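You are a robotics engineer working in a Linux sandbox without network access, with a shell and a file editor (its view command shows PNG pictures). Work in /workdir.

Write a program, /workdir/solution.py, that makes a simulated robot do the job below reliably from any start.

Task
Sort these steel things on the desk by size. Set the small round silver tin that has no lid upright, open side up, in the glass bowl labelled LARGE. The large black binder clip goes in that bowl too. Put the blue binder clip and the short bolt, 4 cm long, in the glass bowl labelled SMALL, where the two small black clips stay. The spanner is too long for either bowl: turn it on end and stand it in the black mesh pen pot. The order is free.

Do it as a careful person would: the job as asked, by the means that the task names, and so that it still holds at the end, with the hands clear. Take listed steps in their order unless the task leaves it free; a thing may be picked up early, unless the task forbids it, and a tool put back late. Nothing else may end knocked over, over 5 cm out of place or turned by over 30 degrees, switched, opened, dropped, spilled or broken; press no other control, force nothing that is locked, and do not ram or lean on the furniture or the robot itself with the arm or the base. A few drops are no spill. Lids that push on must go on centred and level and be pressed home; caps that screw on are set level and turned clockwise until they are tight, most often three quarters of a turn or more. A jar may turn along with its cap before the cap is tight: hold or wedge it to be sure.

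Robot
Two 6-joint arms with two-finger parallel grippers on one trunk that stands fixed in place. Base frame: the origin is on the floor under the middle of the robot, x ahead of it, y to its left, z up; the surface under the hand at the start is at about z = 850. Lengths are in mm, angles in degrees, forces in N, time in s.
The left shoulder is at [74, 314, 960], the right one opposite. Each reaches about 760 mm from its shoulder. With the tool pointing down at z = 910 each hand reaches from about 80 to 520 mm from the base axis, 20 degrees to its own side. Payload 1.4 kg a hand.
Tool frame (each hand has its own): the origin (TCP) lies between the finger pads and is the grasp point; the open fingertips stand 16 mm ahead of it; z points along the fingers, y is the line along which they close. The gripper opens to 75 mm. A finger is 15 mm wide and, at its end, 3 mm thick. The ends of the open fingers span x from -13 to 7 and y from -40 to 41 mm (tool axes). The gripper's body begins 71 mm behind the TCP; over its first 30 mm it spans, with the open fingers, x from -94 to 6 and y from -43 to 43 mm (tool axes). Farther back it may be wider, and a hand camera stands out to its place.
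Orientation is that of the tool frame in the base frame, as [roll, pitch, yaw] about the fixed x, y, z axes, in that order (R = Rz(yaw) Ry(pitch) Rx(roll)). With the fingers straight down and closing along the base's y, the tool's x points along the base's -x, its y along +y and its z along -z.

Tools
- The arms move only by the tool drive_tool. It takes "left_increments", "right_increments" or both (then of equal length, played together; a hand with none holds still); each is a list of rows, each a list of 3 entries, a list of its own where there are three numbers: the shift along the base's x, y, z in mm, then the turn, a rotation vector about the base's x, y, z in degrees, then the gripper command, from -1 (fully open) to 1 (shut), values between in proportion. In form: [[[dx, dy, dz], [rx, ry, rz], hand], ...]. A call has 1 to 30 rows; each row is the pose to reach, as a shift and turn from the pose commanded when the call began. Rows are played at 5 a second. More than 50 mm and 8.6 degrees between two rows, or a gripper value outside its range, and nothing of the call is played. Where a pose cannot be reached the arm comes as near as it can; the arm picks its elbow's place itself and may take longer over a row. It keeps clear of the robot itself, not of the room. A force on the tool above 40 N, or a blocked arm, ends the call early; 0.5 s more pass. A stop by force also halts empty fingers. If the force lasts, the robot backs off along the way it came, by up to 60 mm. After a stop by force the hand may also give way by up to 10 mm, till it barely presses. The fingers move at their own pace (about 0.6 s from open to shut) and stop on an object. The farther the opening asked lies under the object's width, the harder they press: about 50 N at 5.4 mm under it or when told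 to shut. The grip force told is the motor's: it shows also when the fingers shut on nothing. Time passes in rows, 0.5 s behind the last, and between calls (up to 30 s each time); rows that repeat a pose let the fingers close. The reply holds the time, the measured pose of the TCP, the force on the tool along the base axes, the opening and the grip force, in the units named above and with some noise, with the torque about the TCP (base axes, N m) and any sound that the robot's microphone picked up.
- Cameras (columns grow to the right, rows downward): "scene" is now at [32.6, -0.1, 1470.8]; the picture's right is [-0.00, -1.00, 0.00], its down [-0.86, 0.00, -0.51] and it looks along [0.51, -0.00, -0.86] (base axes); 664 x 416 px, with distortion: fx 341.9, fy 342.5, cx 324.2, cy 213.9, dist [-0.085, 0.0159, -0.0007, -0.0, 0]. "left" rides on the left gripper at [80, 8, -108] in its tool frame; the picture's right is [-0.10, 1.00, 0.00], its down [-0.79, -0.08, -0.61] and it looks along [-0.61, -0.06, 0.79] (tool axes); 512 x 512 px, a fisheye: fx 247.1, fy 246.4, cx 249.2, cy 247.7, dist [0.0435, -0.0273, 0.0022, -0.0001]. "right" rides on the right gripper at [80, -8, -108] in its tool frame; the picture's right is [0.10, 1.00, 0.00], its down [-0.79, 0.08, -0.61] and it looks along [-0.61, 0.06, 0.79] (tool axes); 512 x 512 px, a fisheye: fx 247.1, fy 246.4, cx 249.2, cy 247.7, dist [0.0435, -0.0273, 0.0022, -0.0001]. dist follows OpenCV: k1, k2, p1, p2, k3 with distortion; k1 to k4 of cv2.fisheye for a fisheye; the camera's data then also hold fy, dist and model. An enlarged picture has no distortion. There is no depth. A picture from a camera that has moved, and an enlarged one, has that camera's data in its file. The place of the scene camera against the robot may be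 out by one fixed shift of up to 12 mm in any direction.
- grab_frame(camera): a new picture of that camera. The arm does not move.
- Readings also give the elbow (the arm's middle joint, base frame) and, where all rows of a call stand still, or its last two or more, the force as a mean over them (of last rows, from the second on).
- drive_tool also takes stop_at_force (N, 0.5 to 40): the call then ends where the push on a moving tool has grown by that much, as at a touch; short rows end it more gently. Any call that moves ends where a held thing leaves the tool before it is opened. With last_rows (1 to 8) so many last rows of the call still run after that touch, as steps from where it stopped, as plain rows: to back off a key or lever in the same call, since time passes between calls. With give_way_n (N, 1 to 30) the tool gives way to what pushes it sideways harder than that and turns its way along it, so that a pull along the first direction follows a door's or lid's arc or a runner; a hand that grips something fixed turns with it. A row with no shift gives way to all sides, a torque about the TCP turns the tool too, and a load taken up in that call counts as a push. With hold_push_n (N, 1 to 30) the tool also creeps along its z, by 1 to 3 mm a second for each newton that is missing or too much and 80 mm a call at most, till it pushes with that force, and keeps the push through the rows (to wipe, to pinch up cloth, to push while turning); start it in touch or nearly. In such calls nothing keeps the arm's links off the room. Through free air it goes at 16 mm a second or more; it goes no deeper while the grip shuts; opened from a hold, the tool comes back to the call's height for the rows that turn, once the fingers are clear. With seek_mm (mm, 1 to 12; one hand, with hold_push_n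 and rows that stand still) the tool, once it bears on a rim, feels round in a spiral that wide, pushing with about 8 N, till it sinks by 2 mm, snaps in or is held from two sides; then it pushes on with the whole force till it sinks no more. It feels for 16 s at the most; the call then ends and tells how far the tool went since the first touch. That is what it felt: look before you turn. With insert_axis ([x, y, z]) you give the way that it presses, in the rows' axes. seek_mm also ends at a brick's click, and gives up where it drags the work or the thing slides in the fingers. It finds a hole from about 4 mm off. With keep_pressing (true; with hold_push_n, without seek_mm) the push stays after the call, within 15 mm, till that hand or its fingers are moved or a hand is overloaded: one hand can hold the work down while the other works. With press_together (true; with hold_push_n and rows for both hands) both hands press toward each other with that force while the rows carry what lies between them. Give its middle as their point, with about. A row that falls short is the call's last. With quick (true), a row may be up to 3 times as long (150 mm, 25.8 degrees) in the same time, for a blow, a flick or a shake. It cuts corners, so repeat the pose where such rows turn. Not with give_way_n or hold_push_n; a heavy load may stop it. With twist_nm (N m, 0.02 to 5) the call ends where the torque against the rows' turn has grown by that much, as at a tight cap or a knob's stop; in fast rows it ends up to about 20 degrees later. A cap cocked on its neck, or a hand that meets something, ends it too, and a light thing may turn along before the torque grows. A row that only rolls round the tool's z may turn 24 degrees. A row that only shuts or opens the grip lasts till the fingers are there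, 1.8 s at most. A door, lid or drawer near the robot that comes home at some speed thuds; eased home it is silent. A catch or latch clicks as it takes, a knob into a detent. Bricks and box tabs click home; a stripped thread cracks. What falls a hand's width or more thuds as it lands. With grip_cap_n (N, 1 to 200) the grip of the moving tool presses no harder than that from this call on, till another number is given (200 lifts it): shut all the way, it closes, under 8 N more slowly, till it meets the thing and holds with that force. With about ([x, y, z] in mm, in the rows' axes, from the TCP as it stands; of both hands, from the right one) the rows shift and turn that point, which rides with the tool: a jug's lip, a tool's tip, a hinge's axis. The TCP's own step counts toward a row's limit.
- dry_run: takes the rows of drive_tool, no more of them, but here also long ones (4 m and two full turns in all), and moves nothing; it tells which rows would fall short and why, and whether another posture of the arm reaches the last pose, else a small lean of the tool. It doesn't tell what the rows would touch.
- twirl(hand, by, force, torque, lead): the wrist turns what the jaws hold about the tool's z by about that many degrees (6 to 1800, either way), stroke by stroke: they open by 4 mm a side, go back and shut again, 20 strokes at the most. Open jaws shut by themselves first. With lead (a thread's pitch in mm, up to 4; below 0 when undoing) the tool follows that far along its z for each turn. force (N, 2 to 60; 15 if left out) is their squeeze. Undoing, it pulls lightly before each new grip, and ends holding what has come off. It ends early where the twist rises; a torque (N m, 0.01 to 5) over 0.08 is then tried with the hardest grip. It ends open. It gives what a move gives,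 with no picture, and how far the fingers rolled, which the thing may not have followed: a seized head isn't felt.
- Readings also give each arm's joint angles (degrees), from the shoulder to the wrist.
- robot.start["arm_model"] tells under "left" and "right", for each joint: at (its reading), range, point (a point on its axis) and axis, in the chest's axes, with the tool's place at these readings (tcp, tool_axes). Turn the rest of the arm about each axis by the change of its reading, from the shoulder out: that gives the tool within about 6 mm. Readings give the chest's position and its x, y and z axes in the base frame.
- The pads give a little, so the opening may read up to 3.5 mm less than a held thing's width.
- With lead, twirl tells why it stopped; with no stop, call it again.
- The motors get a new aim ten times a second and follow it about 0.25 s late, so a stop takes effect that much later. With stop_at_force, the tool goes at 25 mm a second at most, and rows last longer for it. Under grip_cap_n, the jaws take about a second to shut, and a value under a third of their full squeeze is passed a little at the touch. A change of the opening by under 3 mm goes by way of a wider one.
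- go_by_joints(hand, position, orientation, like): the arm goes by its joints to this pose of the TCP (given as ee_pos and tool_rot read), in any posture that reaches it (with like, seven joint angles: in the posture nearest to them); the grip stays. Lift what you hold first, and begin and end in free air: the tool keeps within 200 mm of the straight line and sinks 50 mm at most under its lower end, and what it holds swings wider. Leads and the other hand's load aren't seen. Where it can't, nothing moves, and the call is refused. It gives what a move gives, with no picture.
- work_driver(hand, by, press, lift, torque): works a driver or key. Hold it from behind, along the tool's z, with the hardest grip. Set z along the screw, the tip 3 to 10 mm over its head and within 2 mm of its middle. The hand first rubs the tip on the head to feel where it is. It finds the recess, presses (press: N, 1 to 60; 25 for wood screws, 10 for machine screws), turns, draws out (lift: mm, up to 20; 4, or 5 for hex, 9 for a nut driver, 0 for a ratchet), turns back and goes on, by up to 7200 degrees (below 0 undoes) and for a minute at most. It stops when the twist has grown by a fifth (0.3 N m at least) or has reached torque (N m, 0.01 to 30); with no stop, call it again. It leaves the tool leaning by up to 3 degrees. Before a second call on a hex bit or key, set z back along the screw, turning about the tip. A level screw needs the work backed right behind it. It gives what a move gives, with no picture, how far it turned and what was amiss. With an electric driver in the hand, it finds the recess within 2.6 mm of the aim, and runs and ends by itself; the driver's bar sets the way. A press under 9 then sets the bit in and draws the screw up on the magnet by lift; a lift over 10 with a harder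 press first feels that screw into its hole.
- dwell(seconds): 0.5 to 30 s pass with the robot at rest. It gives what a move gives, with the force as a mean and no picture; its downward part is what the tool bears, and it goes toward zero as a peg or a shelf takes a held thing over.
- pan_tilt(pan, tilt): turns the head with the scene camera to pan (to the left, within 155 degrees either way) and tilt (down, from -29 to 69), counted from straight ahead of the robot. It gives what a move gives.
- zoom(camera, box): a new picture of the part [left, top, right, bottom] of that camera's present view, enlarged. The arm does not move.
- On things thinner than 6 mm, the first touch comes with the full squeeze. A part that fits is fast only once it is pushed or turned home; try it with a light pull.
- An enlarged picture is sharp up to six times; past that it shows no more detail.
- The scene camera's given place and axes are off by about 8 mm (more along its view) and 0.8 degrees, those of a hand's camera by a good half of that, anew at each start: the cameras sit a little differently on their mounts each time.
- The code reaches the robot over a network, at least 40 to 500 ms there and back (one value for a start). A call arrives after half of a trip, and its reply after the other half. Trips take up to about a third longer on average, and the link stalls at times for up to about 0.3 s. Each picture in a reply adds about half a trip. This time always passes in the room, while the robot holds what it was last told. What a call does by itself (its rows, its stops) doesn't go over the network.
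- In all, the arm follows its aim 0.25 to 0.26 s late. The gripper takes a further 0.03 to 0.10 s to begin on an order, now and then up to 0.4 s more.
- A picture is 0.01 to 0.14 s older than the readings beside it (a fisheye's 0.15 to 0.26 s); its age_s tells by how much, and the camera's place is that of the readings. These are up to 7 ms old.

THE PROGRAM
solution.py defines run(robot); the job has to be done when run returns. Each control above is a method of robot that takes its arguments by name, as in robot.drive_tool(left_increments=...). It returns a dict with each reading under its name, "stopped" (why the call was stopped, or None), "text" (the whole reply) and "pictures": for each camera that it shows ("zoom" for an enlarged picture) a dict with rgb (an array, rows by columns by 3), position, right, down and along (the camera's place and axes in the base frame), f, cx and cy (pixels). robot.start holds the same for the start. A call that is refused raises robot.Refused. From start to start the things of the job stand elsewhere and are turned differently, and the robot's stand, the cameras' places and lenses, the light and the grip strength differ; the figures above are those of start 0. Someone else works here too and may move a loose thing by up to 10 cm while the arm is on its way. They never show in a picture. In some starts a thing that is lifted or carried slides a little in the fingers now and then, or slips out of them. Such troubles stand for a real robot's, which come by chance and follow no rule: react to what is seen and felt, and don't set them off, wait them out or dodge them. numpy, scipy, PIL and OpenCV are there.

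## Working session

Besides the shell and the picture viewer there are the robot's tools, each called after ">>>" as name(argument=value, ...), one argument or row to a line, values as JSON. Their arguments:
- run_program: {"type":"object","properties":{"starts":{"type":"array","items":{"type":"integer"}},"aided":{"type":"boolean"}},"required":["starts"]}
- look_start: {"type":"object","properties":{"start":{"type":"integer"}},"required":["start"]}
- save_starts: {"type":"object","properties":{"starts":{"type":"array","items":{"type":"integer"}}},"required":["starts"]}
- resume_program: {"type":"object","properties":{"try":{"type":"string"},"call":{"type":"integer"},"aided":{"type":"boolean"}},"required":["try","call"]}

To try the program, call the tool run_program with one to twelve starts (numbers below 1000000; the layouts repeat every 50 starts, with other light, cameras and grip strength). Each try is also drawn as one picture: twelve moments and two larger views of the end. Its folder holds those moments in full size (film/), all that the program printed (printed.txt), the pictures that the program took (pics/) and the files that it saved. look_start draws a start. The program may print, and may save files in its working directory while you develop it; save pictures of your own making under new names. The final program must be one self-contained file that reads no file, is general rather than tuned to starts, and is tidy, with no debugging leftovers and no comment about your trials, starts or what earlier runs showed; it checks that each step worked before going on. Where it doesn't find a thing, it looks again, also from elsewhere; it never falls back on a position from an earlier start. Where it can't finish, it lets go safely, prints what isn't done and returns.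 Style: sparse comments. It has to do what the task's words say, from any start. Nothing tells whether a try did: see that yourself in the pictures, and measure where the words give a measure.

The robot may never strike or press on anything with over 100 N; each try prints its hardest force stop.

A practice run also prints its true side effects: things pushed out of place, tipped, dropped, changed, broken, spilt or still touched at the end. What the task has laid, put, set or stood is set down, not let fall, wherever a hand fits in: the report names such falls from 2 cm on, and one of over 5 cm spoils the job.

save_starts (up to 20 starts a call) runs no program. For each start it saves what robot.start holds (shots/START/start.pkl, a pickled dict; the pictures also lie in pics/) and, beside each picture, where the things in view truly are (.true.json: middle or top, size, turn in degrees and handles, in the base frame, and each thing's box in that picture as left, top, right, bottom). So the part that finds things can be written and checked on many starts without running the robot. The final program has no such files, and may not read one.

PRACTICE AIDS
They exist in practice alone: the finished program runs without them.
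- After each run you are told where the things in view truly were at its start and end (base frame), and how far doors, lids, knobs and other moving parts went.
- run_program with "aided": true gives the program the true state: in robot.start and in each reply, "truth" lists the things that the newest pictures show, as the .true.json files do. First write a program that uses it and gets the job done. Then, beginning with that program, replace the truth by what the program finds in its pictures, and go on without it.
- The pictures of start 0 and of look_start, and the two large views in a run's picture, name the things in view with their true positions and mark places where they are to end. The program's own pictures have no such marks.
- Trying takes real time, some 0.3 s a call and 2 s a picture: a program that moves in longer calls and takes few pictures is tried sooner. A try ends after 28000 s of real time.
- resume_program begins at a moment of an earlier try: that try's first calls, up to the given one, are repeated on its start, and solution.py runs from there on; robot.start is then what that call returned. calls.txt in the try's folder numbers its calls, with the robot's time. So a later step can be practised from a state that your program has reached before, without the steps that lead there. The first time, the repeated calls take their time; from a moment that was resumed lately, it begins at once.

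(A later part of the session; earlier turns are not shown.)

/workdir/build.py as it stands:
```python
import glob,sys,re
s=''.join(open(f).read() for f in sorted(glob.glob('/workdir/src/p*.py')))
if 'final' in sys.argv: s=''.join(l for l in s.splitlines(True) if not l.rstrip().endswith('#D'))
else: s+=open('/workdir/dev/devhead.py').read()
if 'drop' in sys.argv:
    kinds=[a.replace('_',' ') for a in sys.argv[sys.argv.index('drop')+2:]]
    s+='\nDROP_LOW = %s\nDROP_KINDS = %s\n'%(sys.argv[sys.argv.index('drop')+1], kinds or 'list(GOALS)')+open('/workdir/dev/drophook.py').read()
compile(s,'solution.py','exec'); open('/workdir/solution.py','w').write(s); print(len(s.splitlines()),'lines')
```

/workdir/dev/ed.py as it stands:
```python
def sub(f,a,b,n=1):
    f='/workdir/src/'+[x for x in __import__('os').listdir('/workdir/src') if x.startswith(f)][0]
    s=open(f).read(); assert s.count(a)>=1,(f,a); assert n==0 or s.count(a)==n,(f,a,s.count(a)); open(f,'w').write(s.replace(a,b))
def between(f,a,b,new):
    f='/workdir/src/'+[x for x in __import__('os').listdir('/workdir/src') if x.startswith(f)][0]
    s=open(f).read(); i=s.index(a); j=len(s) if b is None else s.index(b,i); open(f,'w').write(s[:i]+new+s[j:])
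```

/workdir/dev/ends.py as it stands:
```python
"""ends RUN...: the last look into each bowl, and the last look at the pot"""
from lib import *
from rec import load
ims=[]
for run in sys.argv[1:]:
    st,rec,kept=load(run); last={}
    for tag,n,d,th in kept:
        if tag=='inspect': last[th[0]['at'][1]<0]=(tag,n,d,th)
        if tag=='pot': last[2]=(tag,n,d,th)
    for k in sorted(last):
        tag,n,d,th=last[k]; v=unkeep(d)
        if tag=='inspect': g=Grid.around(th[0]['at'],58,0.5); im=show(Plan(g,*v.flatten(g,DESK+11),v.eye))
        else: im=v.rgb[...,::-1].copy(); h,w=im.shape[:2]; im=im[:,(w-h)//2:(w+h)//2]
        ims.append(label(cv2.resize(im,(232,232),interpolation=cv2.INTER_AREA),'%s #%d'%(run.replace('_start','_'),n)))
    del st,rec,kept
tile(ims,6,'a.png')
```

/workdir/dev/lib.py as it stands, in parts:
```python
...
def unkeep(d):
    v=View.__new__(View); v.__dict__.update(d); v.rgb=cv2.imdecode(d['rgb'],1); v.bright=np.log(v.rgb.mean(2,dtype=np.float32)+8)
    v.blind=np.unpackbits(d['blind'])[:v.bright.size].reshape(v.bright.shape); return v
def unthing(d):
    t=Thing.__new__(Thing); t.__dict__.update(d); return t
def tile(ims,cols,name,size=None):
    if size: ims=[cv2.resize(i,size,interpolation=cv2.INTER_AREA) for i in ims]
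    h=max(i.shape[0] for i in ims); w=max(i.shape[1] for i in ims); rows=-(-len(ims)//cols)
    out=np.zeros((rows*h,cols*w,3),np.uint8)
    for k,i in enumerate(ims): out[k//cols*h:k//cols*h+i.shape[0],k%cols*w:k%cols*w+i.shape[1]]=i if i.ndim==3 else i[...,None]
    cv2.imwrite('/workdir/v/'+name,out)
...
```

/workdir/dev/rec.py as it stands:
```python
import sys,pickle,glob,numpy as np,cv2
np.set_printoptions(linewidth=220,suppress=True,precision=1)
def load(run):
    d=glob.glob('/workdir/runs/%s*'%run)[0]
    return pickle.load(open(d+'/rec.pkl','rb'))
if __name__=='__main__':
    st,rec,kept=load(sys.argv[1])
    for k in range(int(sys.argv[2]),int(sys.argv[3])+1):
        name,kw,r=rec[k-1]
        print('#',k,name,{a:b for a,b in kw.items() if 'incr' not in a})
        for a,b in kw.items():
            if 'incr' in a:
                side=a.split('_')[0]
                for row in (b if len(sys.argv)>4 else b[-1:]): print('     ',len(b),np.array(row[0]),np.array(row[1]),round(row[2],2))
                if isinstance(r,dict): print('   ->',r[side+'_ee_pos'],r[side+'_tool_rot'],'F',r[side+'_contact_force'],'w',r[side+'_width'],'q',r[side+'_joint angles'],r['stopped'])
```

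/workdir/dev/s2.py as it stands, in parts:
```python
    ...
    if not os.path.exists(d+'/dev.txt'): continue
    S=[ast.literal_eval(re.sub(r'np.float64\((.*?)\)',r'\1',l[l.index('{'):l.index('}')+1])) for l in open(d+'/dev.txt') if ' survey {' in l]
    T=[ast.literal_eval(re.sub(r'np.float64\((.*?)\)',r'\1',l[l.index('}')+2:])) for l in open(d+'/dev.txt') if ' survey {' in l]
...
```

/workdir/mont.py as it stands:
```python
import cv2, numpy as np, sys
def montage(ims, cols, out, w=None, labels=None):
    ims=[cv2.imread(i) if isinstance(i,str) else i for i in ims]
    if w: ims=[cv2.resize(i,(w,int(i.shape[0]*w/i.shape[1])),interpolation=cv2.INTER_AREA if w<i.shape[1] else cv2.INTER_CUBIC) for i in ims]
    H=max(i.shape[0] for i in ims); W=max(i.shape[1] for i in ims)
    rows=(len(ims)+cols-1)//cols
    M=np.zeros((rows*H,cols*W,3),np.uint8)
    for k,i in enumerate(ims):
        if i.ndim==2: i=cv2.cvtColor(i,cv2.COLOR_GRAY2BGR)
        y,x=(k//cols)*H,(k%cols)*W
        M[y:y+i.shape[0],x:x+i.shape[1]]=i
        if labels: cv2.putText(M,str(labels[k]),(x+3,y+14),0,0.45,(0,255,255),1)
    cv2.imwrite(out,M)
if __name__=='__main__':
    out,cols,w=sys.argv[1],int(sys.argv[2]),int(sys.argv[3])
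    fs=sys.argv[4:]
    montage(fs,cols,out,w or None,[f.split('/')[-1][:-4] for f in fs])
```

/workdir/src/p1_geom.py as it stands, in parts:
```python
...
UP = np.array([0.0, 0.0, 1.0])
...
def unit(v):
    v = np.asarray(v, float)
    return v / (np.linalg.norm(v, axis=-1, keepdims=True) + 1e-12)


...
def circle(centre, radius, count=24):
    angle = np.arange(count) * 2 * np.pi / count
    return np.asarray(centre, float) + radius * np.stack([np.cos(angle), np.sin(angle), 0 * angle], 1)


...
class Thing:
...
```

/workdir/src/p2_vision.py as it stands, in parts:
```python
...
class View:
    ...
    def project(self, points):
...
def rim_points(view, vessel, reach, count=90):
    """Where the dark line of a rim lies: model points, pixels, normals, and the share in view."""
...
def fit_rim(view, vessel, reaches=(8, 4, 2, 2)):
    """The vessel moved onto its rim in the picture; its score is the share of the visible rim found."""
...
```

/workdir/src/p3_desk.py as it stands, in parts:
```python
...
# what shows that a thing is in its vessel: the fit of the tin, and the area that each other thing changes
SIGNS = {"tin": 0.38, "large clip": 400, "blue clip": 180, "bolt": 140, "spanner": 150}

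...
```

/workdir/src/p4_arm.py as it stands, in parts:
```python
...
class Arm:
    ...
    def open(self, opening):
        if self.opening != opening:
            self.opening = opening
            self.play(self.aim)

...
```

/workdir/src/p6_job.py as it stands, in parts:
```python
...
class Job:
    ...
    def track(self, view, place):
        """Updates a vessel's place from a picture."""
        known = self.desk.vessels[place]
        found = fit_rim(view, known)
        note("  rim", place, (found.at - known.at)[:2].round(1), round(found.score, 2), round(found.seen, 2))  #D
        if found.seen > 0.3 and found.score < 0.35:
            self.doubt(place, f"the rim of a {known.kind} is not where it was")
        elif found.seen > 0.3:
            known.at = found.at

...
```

```bash
cd /workdir; for s in 200 201 202 204 205 206 207 211; do echo -n "$s: "; grep -e ' sign ' -e ' empty' runs/021_start$s/dev.txt | awk '{printf "%s=%.2f ", substr($(NF-1),1,3), $NF} END {print ""}'; done; grep -e ' set ' -e '!!' -e pick runs/021_start204/dev.txt | cut -c1-150;  grep -B4 '!!' runs/021_start205/dev.txt runs/020_start170/dev.txt runs/019_start103/dev.txt | sed 's/np.float64//g' | cut -c1-150;  python3 dev/ends.py $(for s in 200 201 202 204 205 206 207 211; do echo 021_start$s; done)
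```

```text
200: emp=0.00 tin=0.67 emp=0.00 cli=1537.25 emp=0.00 cli=574.25 emp=0.00 bol=622.25 emp=0.00 spa=1013.00 
201: emp=0.00 tin=0.66 emp=0.00 cli=1507.75 emp=0.00 cli=441.50 emp=0.00 bol=245.25 emp=0.00 spa=4580.00 
202: emp=0.00 tin=0.50 emp=0.00 cli=1137.00 emp=0.00 cli=434.25 emp=0.00 bol=379.50 emp=0.00 spa=3653.00 
204: emp=0.00 emp=0.00 tin=0.53 emp=0.00 cli=1134.00 emp=0.00 cli=890.25 emp=0.00 bol=743.50 emp=0.00 spa=1178.00 
205: emp=0.00 tin=0.67 emp=0.00 cli=1248.50 emp=0.00 emp=0.00 cli=601.00 emp=0.00 bol=287.00 emp=0.00 spa=2232.00 
206: emp=0.00 tin=0.62 emp=0.00 cli=1172.00 emp=0.00 cli=482.00 emp=0.00 bol=751.50 emp=0.00 spa=3676.00 
207: emp=0.00 tin=0.65 emp=0.00 cli=1865.25 emp=0.00 cli=500.25 emp=0.00 bol=802.25 emp=0.00 spa=1153.00 
211: emp=0.00 tin=0.61 emp=0.00 cli=1144.25 emp=0.00 cli=514.25 emp=0.00 bol=323.50 emp=0.00 spa=1843.00 
#34 !! Looking again: the rim of a bowl is not where it was.
#82  pick tin left c12 ypr(15 40 0) o60 -> c93 ypr(5 48 0) o46 gap7 [19.7 25.  25.  10.5  0. ]
#118    set c93 ypr(5 48 0) o46 gap7 [19.7 25.  25.  10.5  0. ] -8.1 [-4.   0.8 -8.1] [0.2 1.8 0.1] 39.3
#137  pick large clip left c2 ypr(-27 16 0) o60 -> c134 ypr(20 42 -10) o38 gap4 [ 34.6  -1.    1.8 -24.   -9.9]
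#174    set c134 ypr(20 42 -10) o38 gap4 [ 34.6  -1.    1.8 -24.   -9.9] -6.3 [-0.8 -0.4 -6.3] [0.  0.5 0.1] 31.2
#193  pick blue clip right c2 ypr(90 -0 0) o47 -> c18 ypr(-0 42 0) o25 gap8 [ 9.4  9.   8.8 22.   0. ]
#236    set c18 ypr(-0 42 0) o25 gap8 [ 9.4  9.   8.8 22.   0. ] -1.4 [-1.2 -0.5 -1.4] [-0.1  0.1 -0. ] 18.7
#255  pick bolt right c3 ypr(74 8 0) o35 -> c35 ypr(20 42 20) o13 gap6 [15.3  7.5  9.  -9.9 24. ]
#302    set c35 ypr(20 42 20) o13 gap6 [15.3  7.5  9.  -9.9 24. ] 0.7 [ 0.3 -0.4  0.7] [-0.1 -0.2  0.1] 5.5
#321  pick spanner left c6 ypr(90 -10 0) o41 -> c0 ypr(-60 75 0) o45 gap25
#376    set c0 ypr(-60 75 0) o45 gap25 -0.8 [ 1.  -1.6 -0.8] [-0.3 -0.9 -0.2] 11.7
runs/021_start205/dev.txt-#224    look right 0.91 [ 0.   0.2 -0.3] [ 0.1 -0.2 -0.1]
runs/021_start205/dev.txt-#224          refit 10 28 [-0.  -0.4 -0.2 -2.5  0.5 -2.   4.6 -4.9  8.9 -4.7  0.2  4.2  0.4 -0.1 -0.   0.1  0.1  0.2  0.5]
runs/021_start205/dev.txt-#224          rest [-0.1 -0.3  0.8]
runs/021_start205/dev.txt-#224    rim right [5.1 2.1] 0.13 1.0
runs/021_start205/dev.txt:#224 !! Looking again: the rim of a bowl is not where it was.
--
runs/020_start170/dev.txt-#217    look right 0.86 [-0.5  0.   0.3] [-0.2 -0.3 -0.2]
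runs/020_start170/dev.txt-#217          refit 10 45 [  0.4   0.2   0.2  -2.    0.9   2.6 -11.2   5.5   3.4  -0.6   1.2   1.    0.4   0.2   0.3   0.   
runs/020_start170/dev.txt-#217          rest [-0.7 -1.1  1.4]
runs/020_start170/dev.txt-#217    rim right [4.3 5.9] 0.13 0.93
runs/020_start170/dev.txt:#217 !! Looking again: the rim of a bowl is not where it was.
--
runs/019_start103/dev.txt-#247    look right 0.87 [-0.4  0.1 -1.4] [ 0.  -0.5  0. ]
runs/019_start103/dev.txt-#247          refit 13 48 [ -0.1  -0.4   0.6   4.2  -0.2  -6.7 -14.    9.2   3.2  -0.    3.7  -0.8  -0.2  -0.4  -0.3   0.   
runs/019_start103/dev.txt-#247          rest [ 0.1 -0.5 -1.1]
runs/019_start103/dev.txt-#247    seen [-18.5  16. ] -0.1 0.01 1.0
runs/019_start103/dev.txt:#247 !! Looking again: the bolt is not where it was.
--
runs/019_start103/dev.txt-#357    down 0.8 [-0.4 -0.1  0.8] [ 0.1  0.1 -0. ]
runs/019_start103/dev.txt-#358    width 14.1
runs/019_start103/dev.txt-#364    look left 0.0 [0. 0. 0.] [0. 0. 0.]
runs/019_start103/dev.txt-#365    vessel left True [(0.0, (0.31), (6.3))]
runs/019_start103/dev.txt:#365 !! Looking again: the rim of a bowl is not where it was.
```

View /workdir/v/a.png

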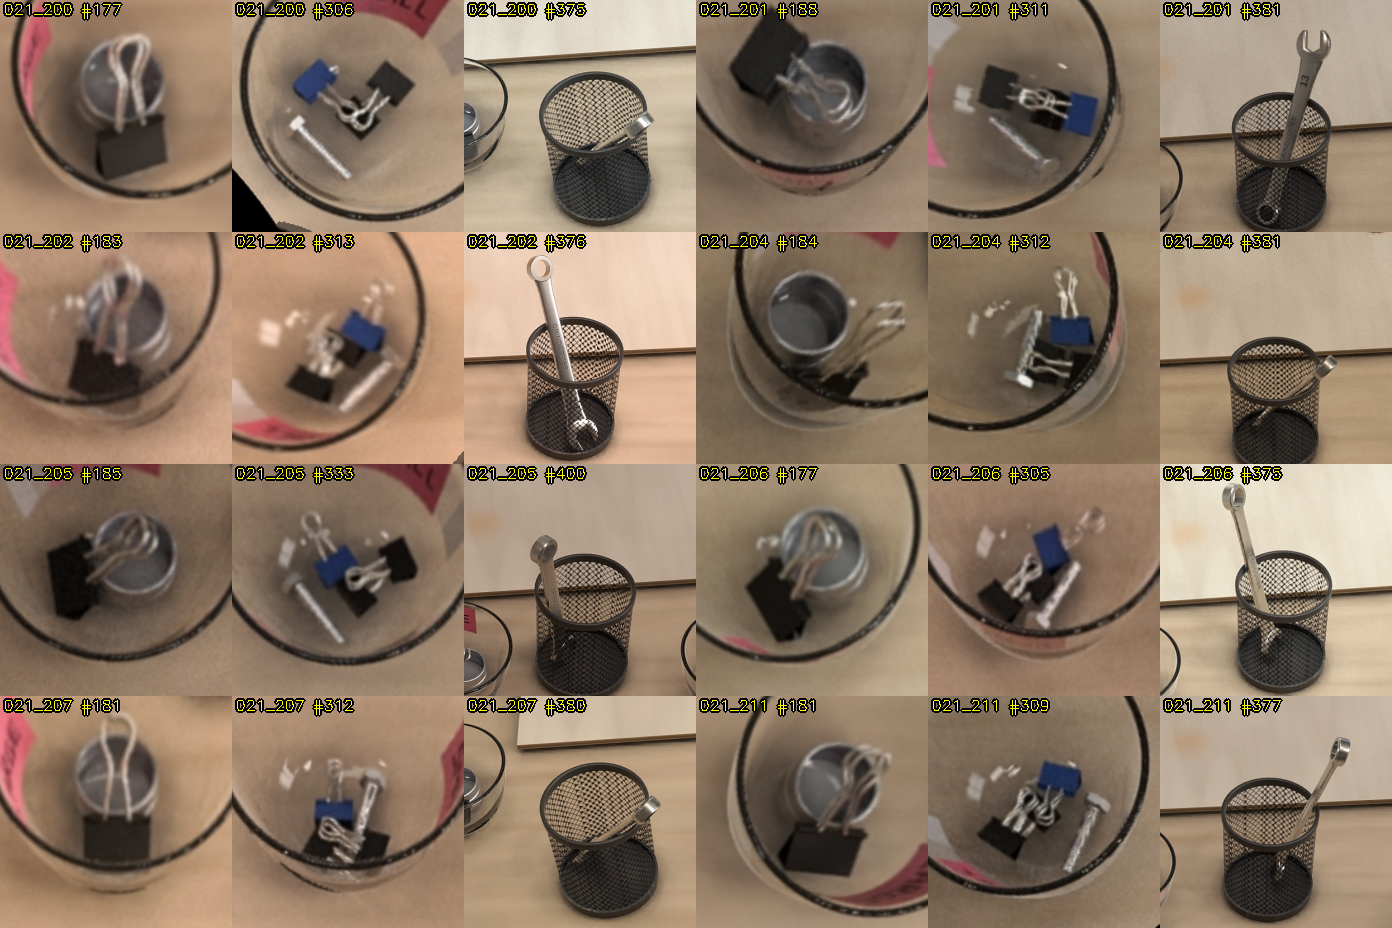

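```bash
cd /workdir; sed -i 's/"bolt": 140, "spanner": 150}/"bolt": 140, "spanner": 400}/' src/p3_desk.py; python3 build.py; cat > dev/t21.py <<'E'
from lib import *
from rec import load
ims=[]
for run,n0,place in (('021_start205',224,1),('020_start170',217,1)):
    st,rec,kept=load(run); ves=None
    for tag,n,d,th in kept:
        if tag=='check' and n<=n0: ves=[unthing(t) for t in th]
        if tag=='over' and n==n0:
            v=unkeep(d); b=ves[place]; im=v.rgb[...,::-1].copy(); im[v.blind>0]//=2
            im=cv2.resize(im,None,fx=1.3,fy=1.3)
            for r in ((8,4,2,2),(4,2,2),(2,2)):
                f=fit_rim(v,b,r); print(run,r,(f.at-b.at).round(1),f.score,f.seen)
            for p in v.project(circle(b.at+54.5*UP,51.05,60)): cv2.circle(im,tuple(int(x) for x in p*1.3),1,(0,255,0),-1)
            for p in rim_points(v,b,8)[1]: cv2.circle(im,tuple(int(x) for x in p*1.3),1,(0,0,255),-1)
            print(v.eye-b.at); ims.append(im)
tile(ims,2,'a.png')
E
python3 dev/t21.py
```

```text
1915 lines
021_start205 (8, 4, 2, 2) [5.1 2.1 0. ] 0.13333333333333333 1.0
021_start205 (4, 2, 2) [2.5 2.  0. ] 0.15555555555555556 1.0
021_start205 (2, 2) [1.3 1.2 0. ] 0.3888888888888889 1.0
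[-105.   -46.6  126.9]
020_start170 (8, 4, 2, 2) [4.3 5.9 0. ] 0.13095238095238096 0.9333333333333333
020_start170 (4, 2, 2) [3.4 4.7 0. ] 0.19047619047619047 0.9333333333333333
020_start170 (2, 2) [1.  2.4 0. ] 0.24705882352941178 0.9444444444444444
[-86.  -75.9 140.5]
```

View /workdir/v/a.png

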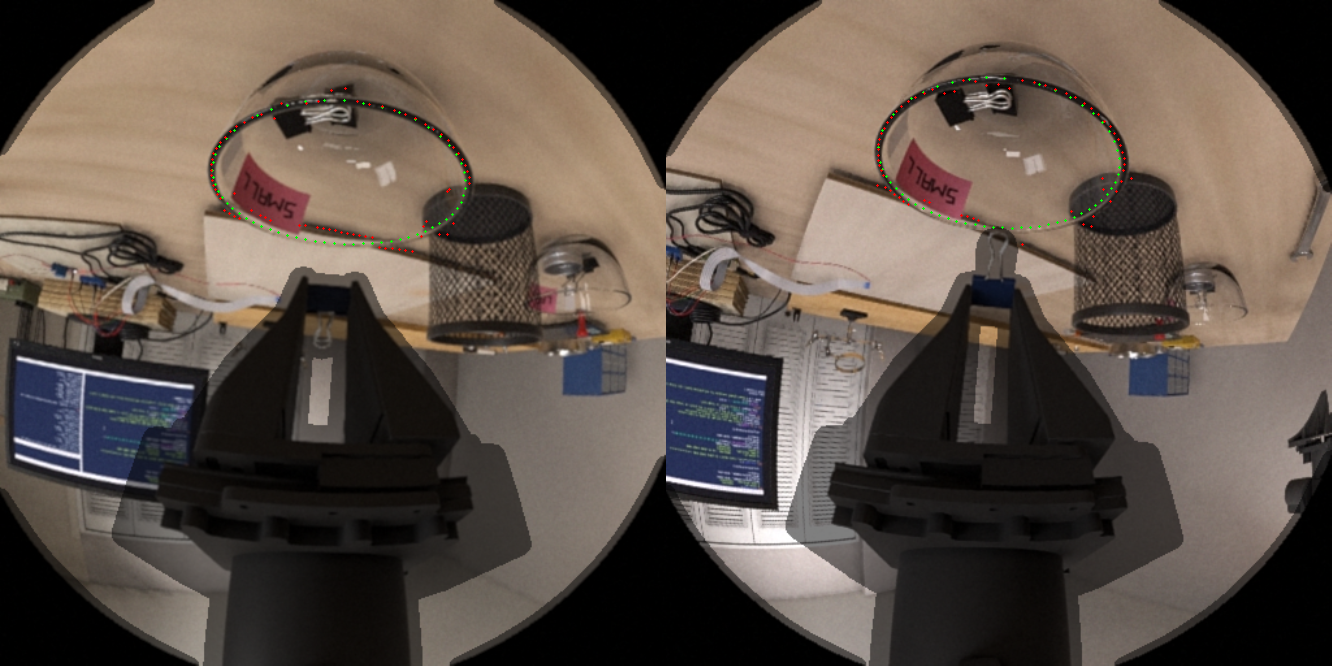

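```bash
cd /workdir; cat > dev/t22.py <<'E'
from lib import *
from rec import load
for run,n0,place in (('021_start205',224,1),('020_start170',217,1)):
    st,rec,kept=load(run); ves=None
    for tag,n,d,th in kept:
        if tag=='check' and n<=n0: ves=[unthing(t) for t in th]
        if tag=='over' and n==n0:
            v=unkeep(d); b=ves[place]
            for reach in (8,2):
                pts,px,nm,seen=rim_points(v,b,reach)
                res=((v.project(pts)-px)*nm).sum(1); ang=np.degrees(np.arctan2(*(pts-b.at)[:,1::-1].T))
                print(run,reach,len(pts),' '.join('%d:%.1f'%(a,r) for a,r in list(zip(ang,res))[::2]))
                centre=b.at+54.5*UP
                def misfit(x):
                    moved = pts + [x[0], x[1], 0] + (pts - centre) * x[2] / 50
                    return np.append(((v.project(moved) - px) * nm).sum(1), x * [0.02, 0.02, 0.5])
                f=least_squares(misfit,np.zeros(3),loss='cauchy',f_scale=reach/4); print('   ',f.x,f.cost)
E
python3 dev/t22.py
```

```text
021_start205 8 76 0:-5.4 11:-5.9 19:-5.7 27:-5.0 35:-4.1 44:-3.1 52:1.9 60:3.4 68:5.1 80:1.5 87:-3.5 96:5.6 124:-7.0 136:1.6 144:1.3 151:1.0 160:0.9 168:0.8 175:0.5 -176:0.4 -168:0.2 -160:0.1 -152:4.1 -144:-0.8 -132:-3.8 -124:-0.0 -116:0.4 -107:0.5 -100:0.7 -92:0.7 -83:0.5 -76:0.6 -68:0.7 -60:0.8 -52:3.0 -44:2.1 -35:-3.8 -23:-4.0
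    [0.7 0.8 1.2] 124.19174305519053
021_start205 2 43 52:1.9 136:1.6 144:1.3 151:1.0 160:0.9 168:0.8 175:0.5 -176:0.4 -168:0.2 -160:0.1 -152:-1.2 -144:-0.8 -127:-0.2 -120:0.1 -112:0.5 -103:0.6 -96:0.8 -87:0.7 -80:0.6 -71:0.7 -64:0.8 -39:1.8
    [1.2 1.  1.6] 1.6465861359269596
020_start170 8 67 19:-2.8 27:-2.7 60:7.3 100:4.4 107:3.6 128:-2.8 136:-6.2 144:6.3 151:2.2 160:2.0 168:1.8 176:1.5 -176:1.1 -168:1.0 -160:0.8 -152:0.4 -144:0.2 -136:-3.1 -127:-1.2 -120:-4.5 -112:-0.4 -103:-0.3 -96:-0.2 -87:-0.2 -80:-0.1 -71:-0.1 -64:0.1 -56:0.4 -48:0.6 -39:5.5 -32:2.3 -23:2.0 -16:1.8 -3:-3.3
    [1.2 2.6 2.2] 70.41658153397734
020_start170 2 39 100:-1.2 172:1.7 180:0.9 -172:1.1 -164:0.9 -156:0.6 -148:0.3 -140:0.9 -124:-0.3 -107:-0.5 -100:-0.2 -92:-0.2 -83:-0.1 -76:-0.0 -68:-0.0 -60:0.1 -52:0.5 -44:0.8 -32:1.4 -16:1.8
    [0.6 2.  1.7] 1.7384651629914578
```

```bash
cd /workdir; cat > dev/t23.py <<'E'
from lib import *
from rec import load
import glob
tot=0
for d0 in sorted(glob.glob('/workdir/runs/01[89]*')+glob.glob('/workdir/runs/02*')):
    run=d0.split('/')[-1]
    st,rec,kept=load(run); ves=None; del rec
    for tag,n,d,th in kept:
        if tag=='check': ves=[unthing(t) for t in th]
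        if tag=='over':
            v=unkeep(d); aim=v.eye+v.axes[:,2]*120; b=min(ves,key=lambda t:np.linalg.norm((t.at-aim)[:2]))
            w,s=fit_rim(v,b),fit_rim(v,b,(2,))
            if w.seen>0.3:
                tot+=1
                if w.score<0.72 or np.linalg.norm(w.at-b.at)>2: print(run,n,b.kind,'wide',(w.at-b.at)[:2].round(1),round(w.score,2),round(w.seen,2),'narrow',(s.at-b.at)[:2].round(1),round(s.score,2),'elev',round(np.degrees(np.arcsin(unit(v.eye-b.at-54.5*UP)[2]))),
                    'moved',[round(fit_rim(v,Thing(b.kind,b.at+o),(2,)).score,2) for o in circle([0,0,0],12,4)])
print(tot)
E
python3 dev/t23.py | sed 's/np.float64//g'
```

```text
018_start20 224 bowl wide [-0.2 -0.3] 0.69 0.93 narrow [-0.2 -0.3] 0.68 elev 37 moved [0.0, (0.13), (0.18), (0.14)]
018_start23 206 bowl wide [ 0.1 -0.2] 0.63 0.96 narrow [ 0.2 -0.1] 0.64 elev 30 moved [(0.13), (0.23), (0.11), (0.13)]
018_start23 263 bowl wide [ 0.1 -0.2] 0.59 1.0 narrow [ 0.2 -0.2] 0.59 elev 32 moved [(0.14), (0.1), (0.11), (0.08)]
018_start24 149 bowl wide [0.3 0.3] 0.7 0.9 narrow [0.3 0.3] 0.72 elev 30 moved [(0.16), 0.0, (0.12), 0.0]
018_start24 201 bowl wide [ 0.1 -0. ] 0.62 1.0 narrow [ 0.1 -0. ] 0.62 elev 29 moved [(0.2), (0.11), (0.24), (0.11)]
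018_start24 260 bowl wide [ 0.2 -0. ] 0.71 0.89 narrow [ 0.2 -0. ] 0.71 elev 35 moved [(0.26), (0.18), (0.09), 0.0]
018_start25 285 bowl wide [ 0. -0.] 0.61 1.0 narrow [ 0. -0.] 0.61 elev 29 moved [(0.19), (0.27), 0.0, (0.08)]
020_start150 282 bowl wide [ 1.1 -4.8] 0.65 0.88 narrow [ 1.  -4.3] 0.18 elev 43 moved [(0.19), 0.0, (0.11), (0.21)]
020_start167 229 bowl wide [0.1 0. ] 0.67 1.0 narrow [0.1 0. ] 0.67 elev 34 moved [(0.18), 0.0, (0.18), 0.0]
020_start170 217 bowl wide [4.3 5.9] 0.13 0.93 narrow [0.6 2. ] 0.45 elev 37 moved [(0.11), (0.14), (0.13), (0.17)]
020_start170 236 bowl wide [2.5 4.6] 0.24 0.97 narrow [-0.9  2.1] 0.4 elev 39 moved [(0.13), (0.16), (0.1), (0.13)]
020_start170 301 bowl wide [ 0.1 -0. ] 0.54 0.92 narrow [ 0.1 -0. ] 0.53 elev 35 moved [(0.08), (0.15), (0.1), (0.13)]
020_start171 225 bowl wide [-0.  -0.3] 0.71 1.0 narrow [-0.  -0.3] 0.71 elev 31 moved [(0.1), (0.25), (0.13), (0.17)]
020_start171 298 bowl wide [ 0.5 -0.4] 0.71 0.88 narrow [ 0.5 -0.4] 0.7 elev 27 moved [(0.12), 0.0, (0.17), (0.08)]
020_start173 214 bowl wide [0.3 0.1] 0.58 0.93 narrow [0.2 0.1] 0.58 elev 35 moved [(0.13), (0.12), (0.09), (0.14)]
020_start174 154 bowl wide [0.3 0.2] 0.7 0.9 narrow [0.3 0.2] 0.7 elev 28 moved [(0.18), 0.0, (0.14), 0.0]
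020_start174 211 bowl wide [ 0.  -0.1] 0.72 0.87 narrow [ 0.  -0.1] 0.72 elev 26 moved [(0.12), 0.0, (0.2), 0.0]
020_start174 273 bowl wide [-6.6 -2.4] 0.85 0.74 narrow [-0.3 -1.4] 0.21 elev 38 moved [0.0, 0.0, (0.33), (0.15)]
021_start200 216 bowl wide [ 0.1 -0.1] 0.68 0.87 narrow [ 0.1 -0.1] 0.69 elev 36 moved [0.0, (0.16), (0.15), (0.09)]
021_start200 279 bowl wide [ 0.1 -0.1] 0.6 0.86 narrow [ 0.1 -0.1] 0.62 elev 30 moved [(0.14), (0.18), (0.14), (0.19)]
021_start204 113 bowl wide [0.3 0.1] 0.7 1.0 narrow [0.3 0.1] 0.7 elev 26 moved [(0.18), (0.14), (0.13), 0.0]
021_start204 224 bowl wide [-0.1 -0.1] 0.71 1.0 narrow [-0.1 -0.1] 0.7 elev 29 moved [(0.16), (0.12), (0.09), (0.11)]
021_start204 290 bowl wide [0.9 0. ] 0.64 1.0 narrow [1. 0.] 0.64 elev 31 moved [(0.14), (0.11), (0.12), (0.07)]
021_start205 224 bowl wide [5.1 2.1] 0.13 1.0 narrow [1.2 1. ] 0.47 elev 32 moved [(0.13), (0.22), (0.18), (0.14)]
021_start205 245 bowl wide [2.  3.9] 0.13 1.0 narrow [-1.9  2. ] 0.22 elev 32 moved [(0.11), (0.22), (0.13), (0.09)]
021_start205 306 bowl wide [ 1.9 -1.6] 0.62 0.9 narrow [ 1.6 -1.2] 0.31 elev 37 moved [(0.22), (0.15), 0.0, (0.15)]
021_start207 288 bowl wide [0.2 0. ] 0.7 0.92 narrow [0.2 0. ] 0.7 elev 32 moved [(0.18), (0.15), (0.15), (0.11)]
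111
```

```bash
cd /workdir; python3 - <<'E'
import sys; sys.path.insert(0,'dev')
from ed import *
sub('p6','''        found = fit_rim(view, known)
''','''        found = max(fit_rim(view, known), fit_rim(view, known, (2,)), key=lambda fit: fit.score)
''')
sub('p6','''        elif found.seen > 0.3:
''','''        elif found.seen > 0.3 and found.score > 0.5:
''')
E
python3 build.py; cat > dev/bumps.py <<'E'
import glob,re,sys,ast,numpy as np
for f in sorted(sum((glob.glob('/workdir/runs/%s*/dev.txt'%a) for a in sys.argv[1:]),[])):
    last=None; cur=None; kind=None
    for l in open(f):
        if ' pick ' in l: kind=l.split(' pick ')[1].split(' left')[0].split(' right')[0]
        if ' set ' in l: cur=l.strip()
        if ' survey ' in l:
            v=ast.literal_eval(l[l.index('{'):l.index('}')+1])
            if last and cur:
                d={k:np.subtract(v[k],last[k]) for k in v}; k=max(d,key=lambda k:np.linalg.norm(d[k]))
                if 2.5<np.linalg.norm(d[k]): print(f.split('/')[-2],kind,k,d[k],cur)
            last=v; cur=None
E
python3 dev/bumps.py 018 019 020 021
```

```text
1915 lines
018_start22 bolt right [ 62. -14.] #297    set c41 ypr(80 32 0) o13 gap7 [ 13.7   4.4   8.2 -18.4  18.4] -2.7 [-0.9 -2.5 -2.7] [-1.3  1.3 -0.2] 5.5
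018_start24 blue clip right [ 2. -2.] #214    set c19 ypr(-20 42 0) o25 gap8 [ 9.5  9.1  9.1 20.3 -8.4] -1.9 [-0.2  1.5 -1.9] [ 0.3 -0.3  0.1] 18.6
019_start108 bolt right [ 4. -2.] #288    set c46 ypr(20 32 -10) o13 gap5 [  1.6   2.5   2.2  18.4 -18.4] -3.1 [-1.4  1.5 -3.1] [0.1 0.6 0.1] 5.6
020_start150 bolt right [-1.  6.] #294    set c19 ypr(60 22 10) o13 gap6 [  3.    8.    8.  -18.4  18.4] 0.3 [-0.8 -0.7  0.3] [-0.2  0.5  0. ] 5.6
020_start160 blue clip right [ 3. -1.] #236    set c10 ypr(-20 32 0) o25 gap9 [ 3.2 10.1 10.1 20.3 -8.4] -1.2 [-0.7  0.5 -1.2] [ 0.   0.1 -0. ] 18.7
020_start168 blue clip right [ 2. -2.] #245    set c22 ypr(-0 32 -10) o25 gap8 [ 5.5  8.   2.  20.3 -8.4] 1.0 [2.  1.3 1. ] [ 0.2 -0.7 -0.1] 18.6
020_start170 blue clip right [3. 2.] #250    set c22 ypr(40 42 0) o25 gap10 [15.5 11.5  5.8 18.4 18.4] 2.2 [4.3 1.3 2.2] [ 0.5 -1.3 -0. ] 18.2
020_start174 bolt right [7. 2.] #288    set c36 ypr(-60 22 20) o13 gap6 [ 1.9  5.   5.  24.   9.9] 1.4 [ 1.9 -0.1  1.4] [ 0.1 -0.5  0.1] 5.5
021_start205 blue clip right [4. 0.] #258    set c19 ypr(20 42 0) o25 gap8 [ 9.5  8.1  8.1 20.3  8.4] -3.8 [-2.  -0.8 -3.8] [-0.2  0.6 -0.1] 18.6
021_start207 blue clip right [8. 3.] #233    set c10 ypr(20 32 -0) o25 gap9 [ 3.2  9.   9.  20.3  8.4] -2.3 [ 0.9 -0.  -2.3] [ 0.1 -0.3  0. ] 18.5
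```

```bash
cd /workdir; ls; wc -l src/*.py; cat build.py; ls runs | tail -15
```

```text
build.py
dev
mont.py
pics
runs
shots
solution.py
src
src_007
src_008
src_011
src_018
src_019
start0
tab.py
v
  366 src/p1_geom.py
  377 src/p2_vision.py
  178 src/p3_desk.py
  376 src/p4_arm.py
  234 src/p5_plan.py
  343 src/p6_job.py
 1874 total
import glob,sys,re
s=''.join(open(f).read() for f in sorted(glob.glob('/workdir/src/p*.py')))
if 'final' in sys.argv: s=''.join(l for l in s.splitlines(True) if not l.rstrip().endswith('#D'))
else: s+=open('/workdir/dev/devhead.py').read()
if 'drop' in sys.argv:
    kinds=[a.replace('_',' ') for a in sys.argv[sys.argv.index('drop')+2:]]
    s+='\nDROP_LOW = %s\nDROP_KINDS = %s\n'%(sys.argv[sys.argv.index('drop')+1], kinds or 'list(GOALS)')+open('/workdir/dev/drophook.py').read()
compile(s,'solution.py','exec'); open('/workdir/solution.py','w').write(s); print(len(s.splitlines()),'lines')
020_start167
020_start168
020_start169
020_start170
020_start171
020_start173
020_start174
021_start200
021_start201
021_start202
021_start204
021_start205
021_start206
021_start207
021_start211
```

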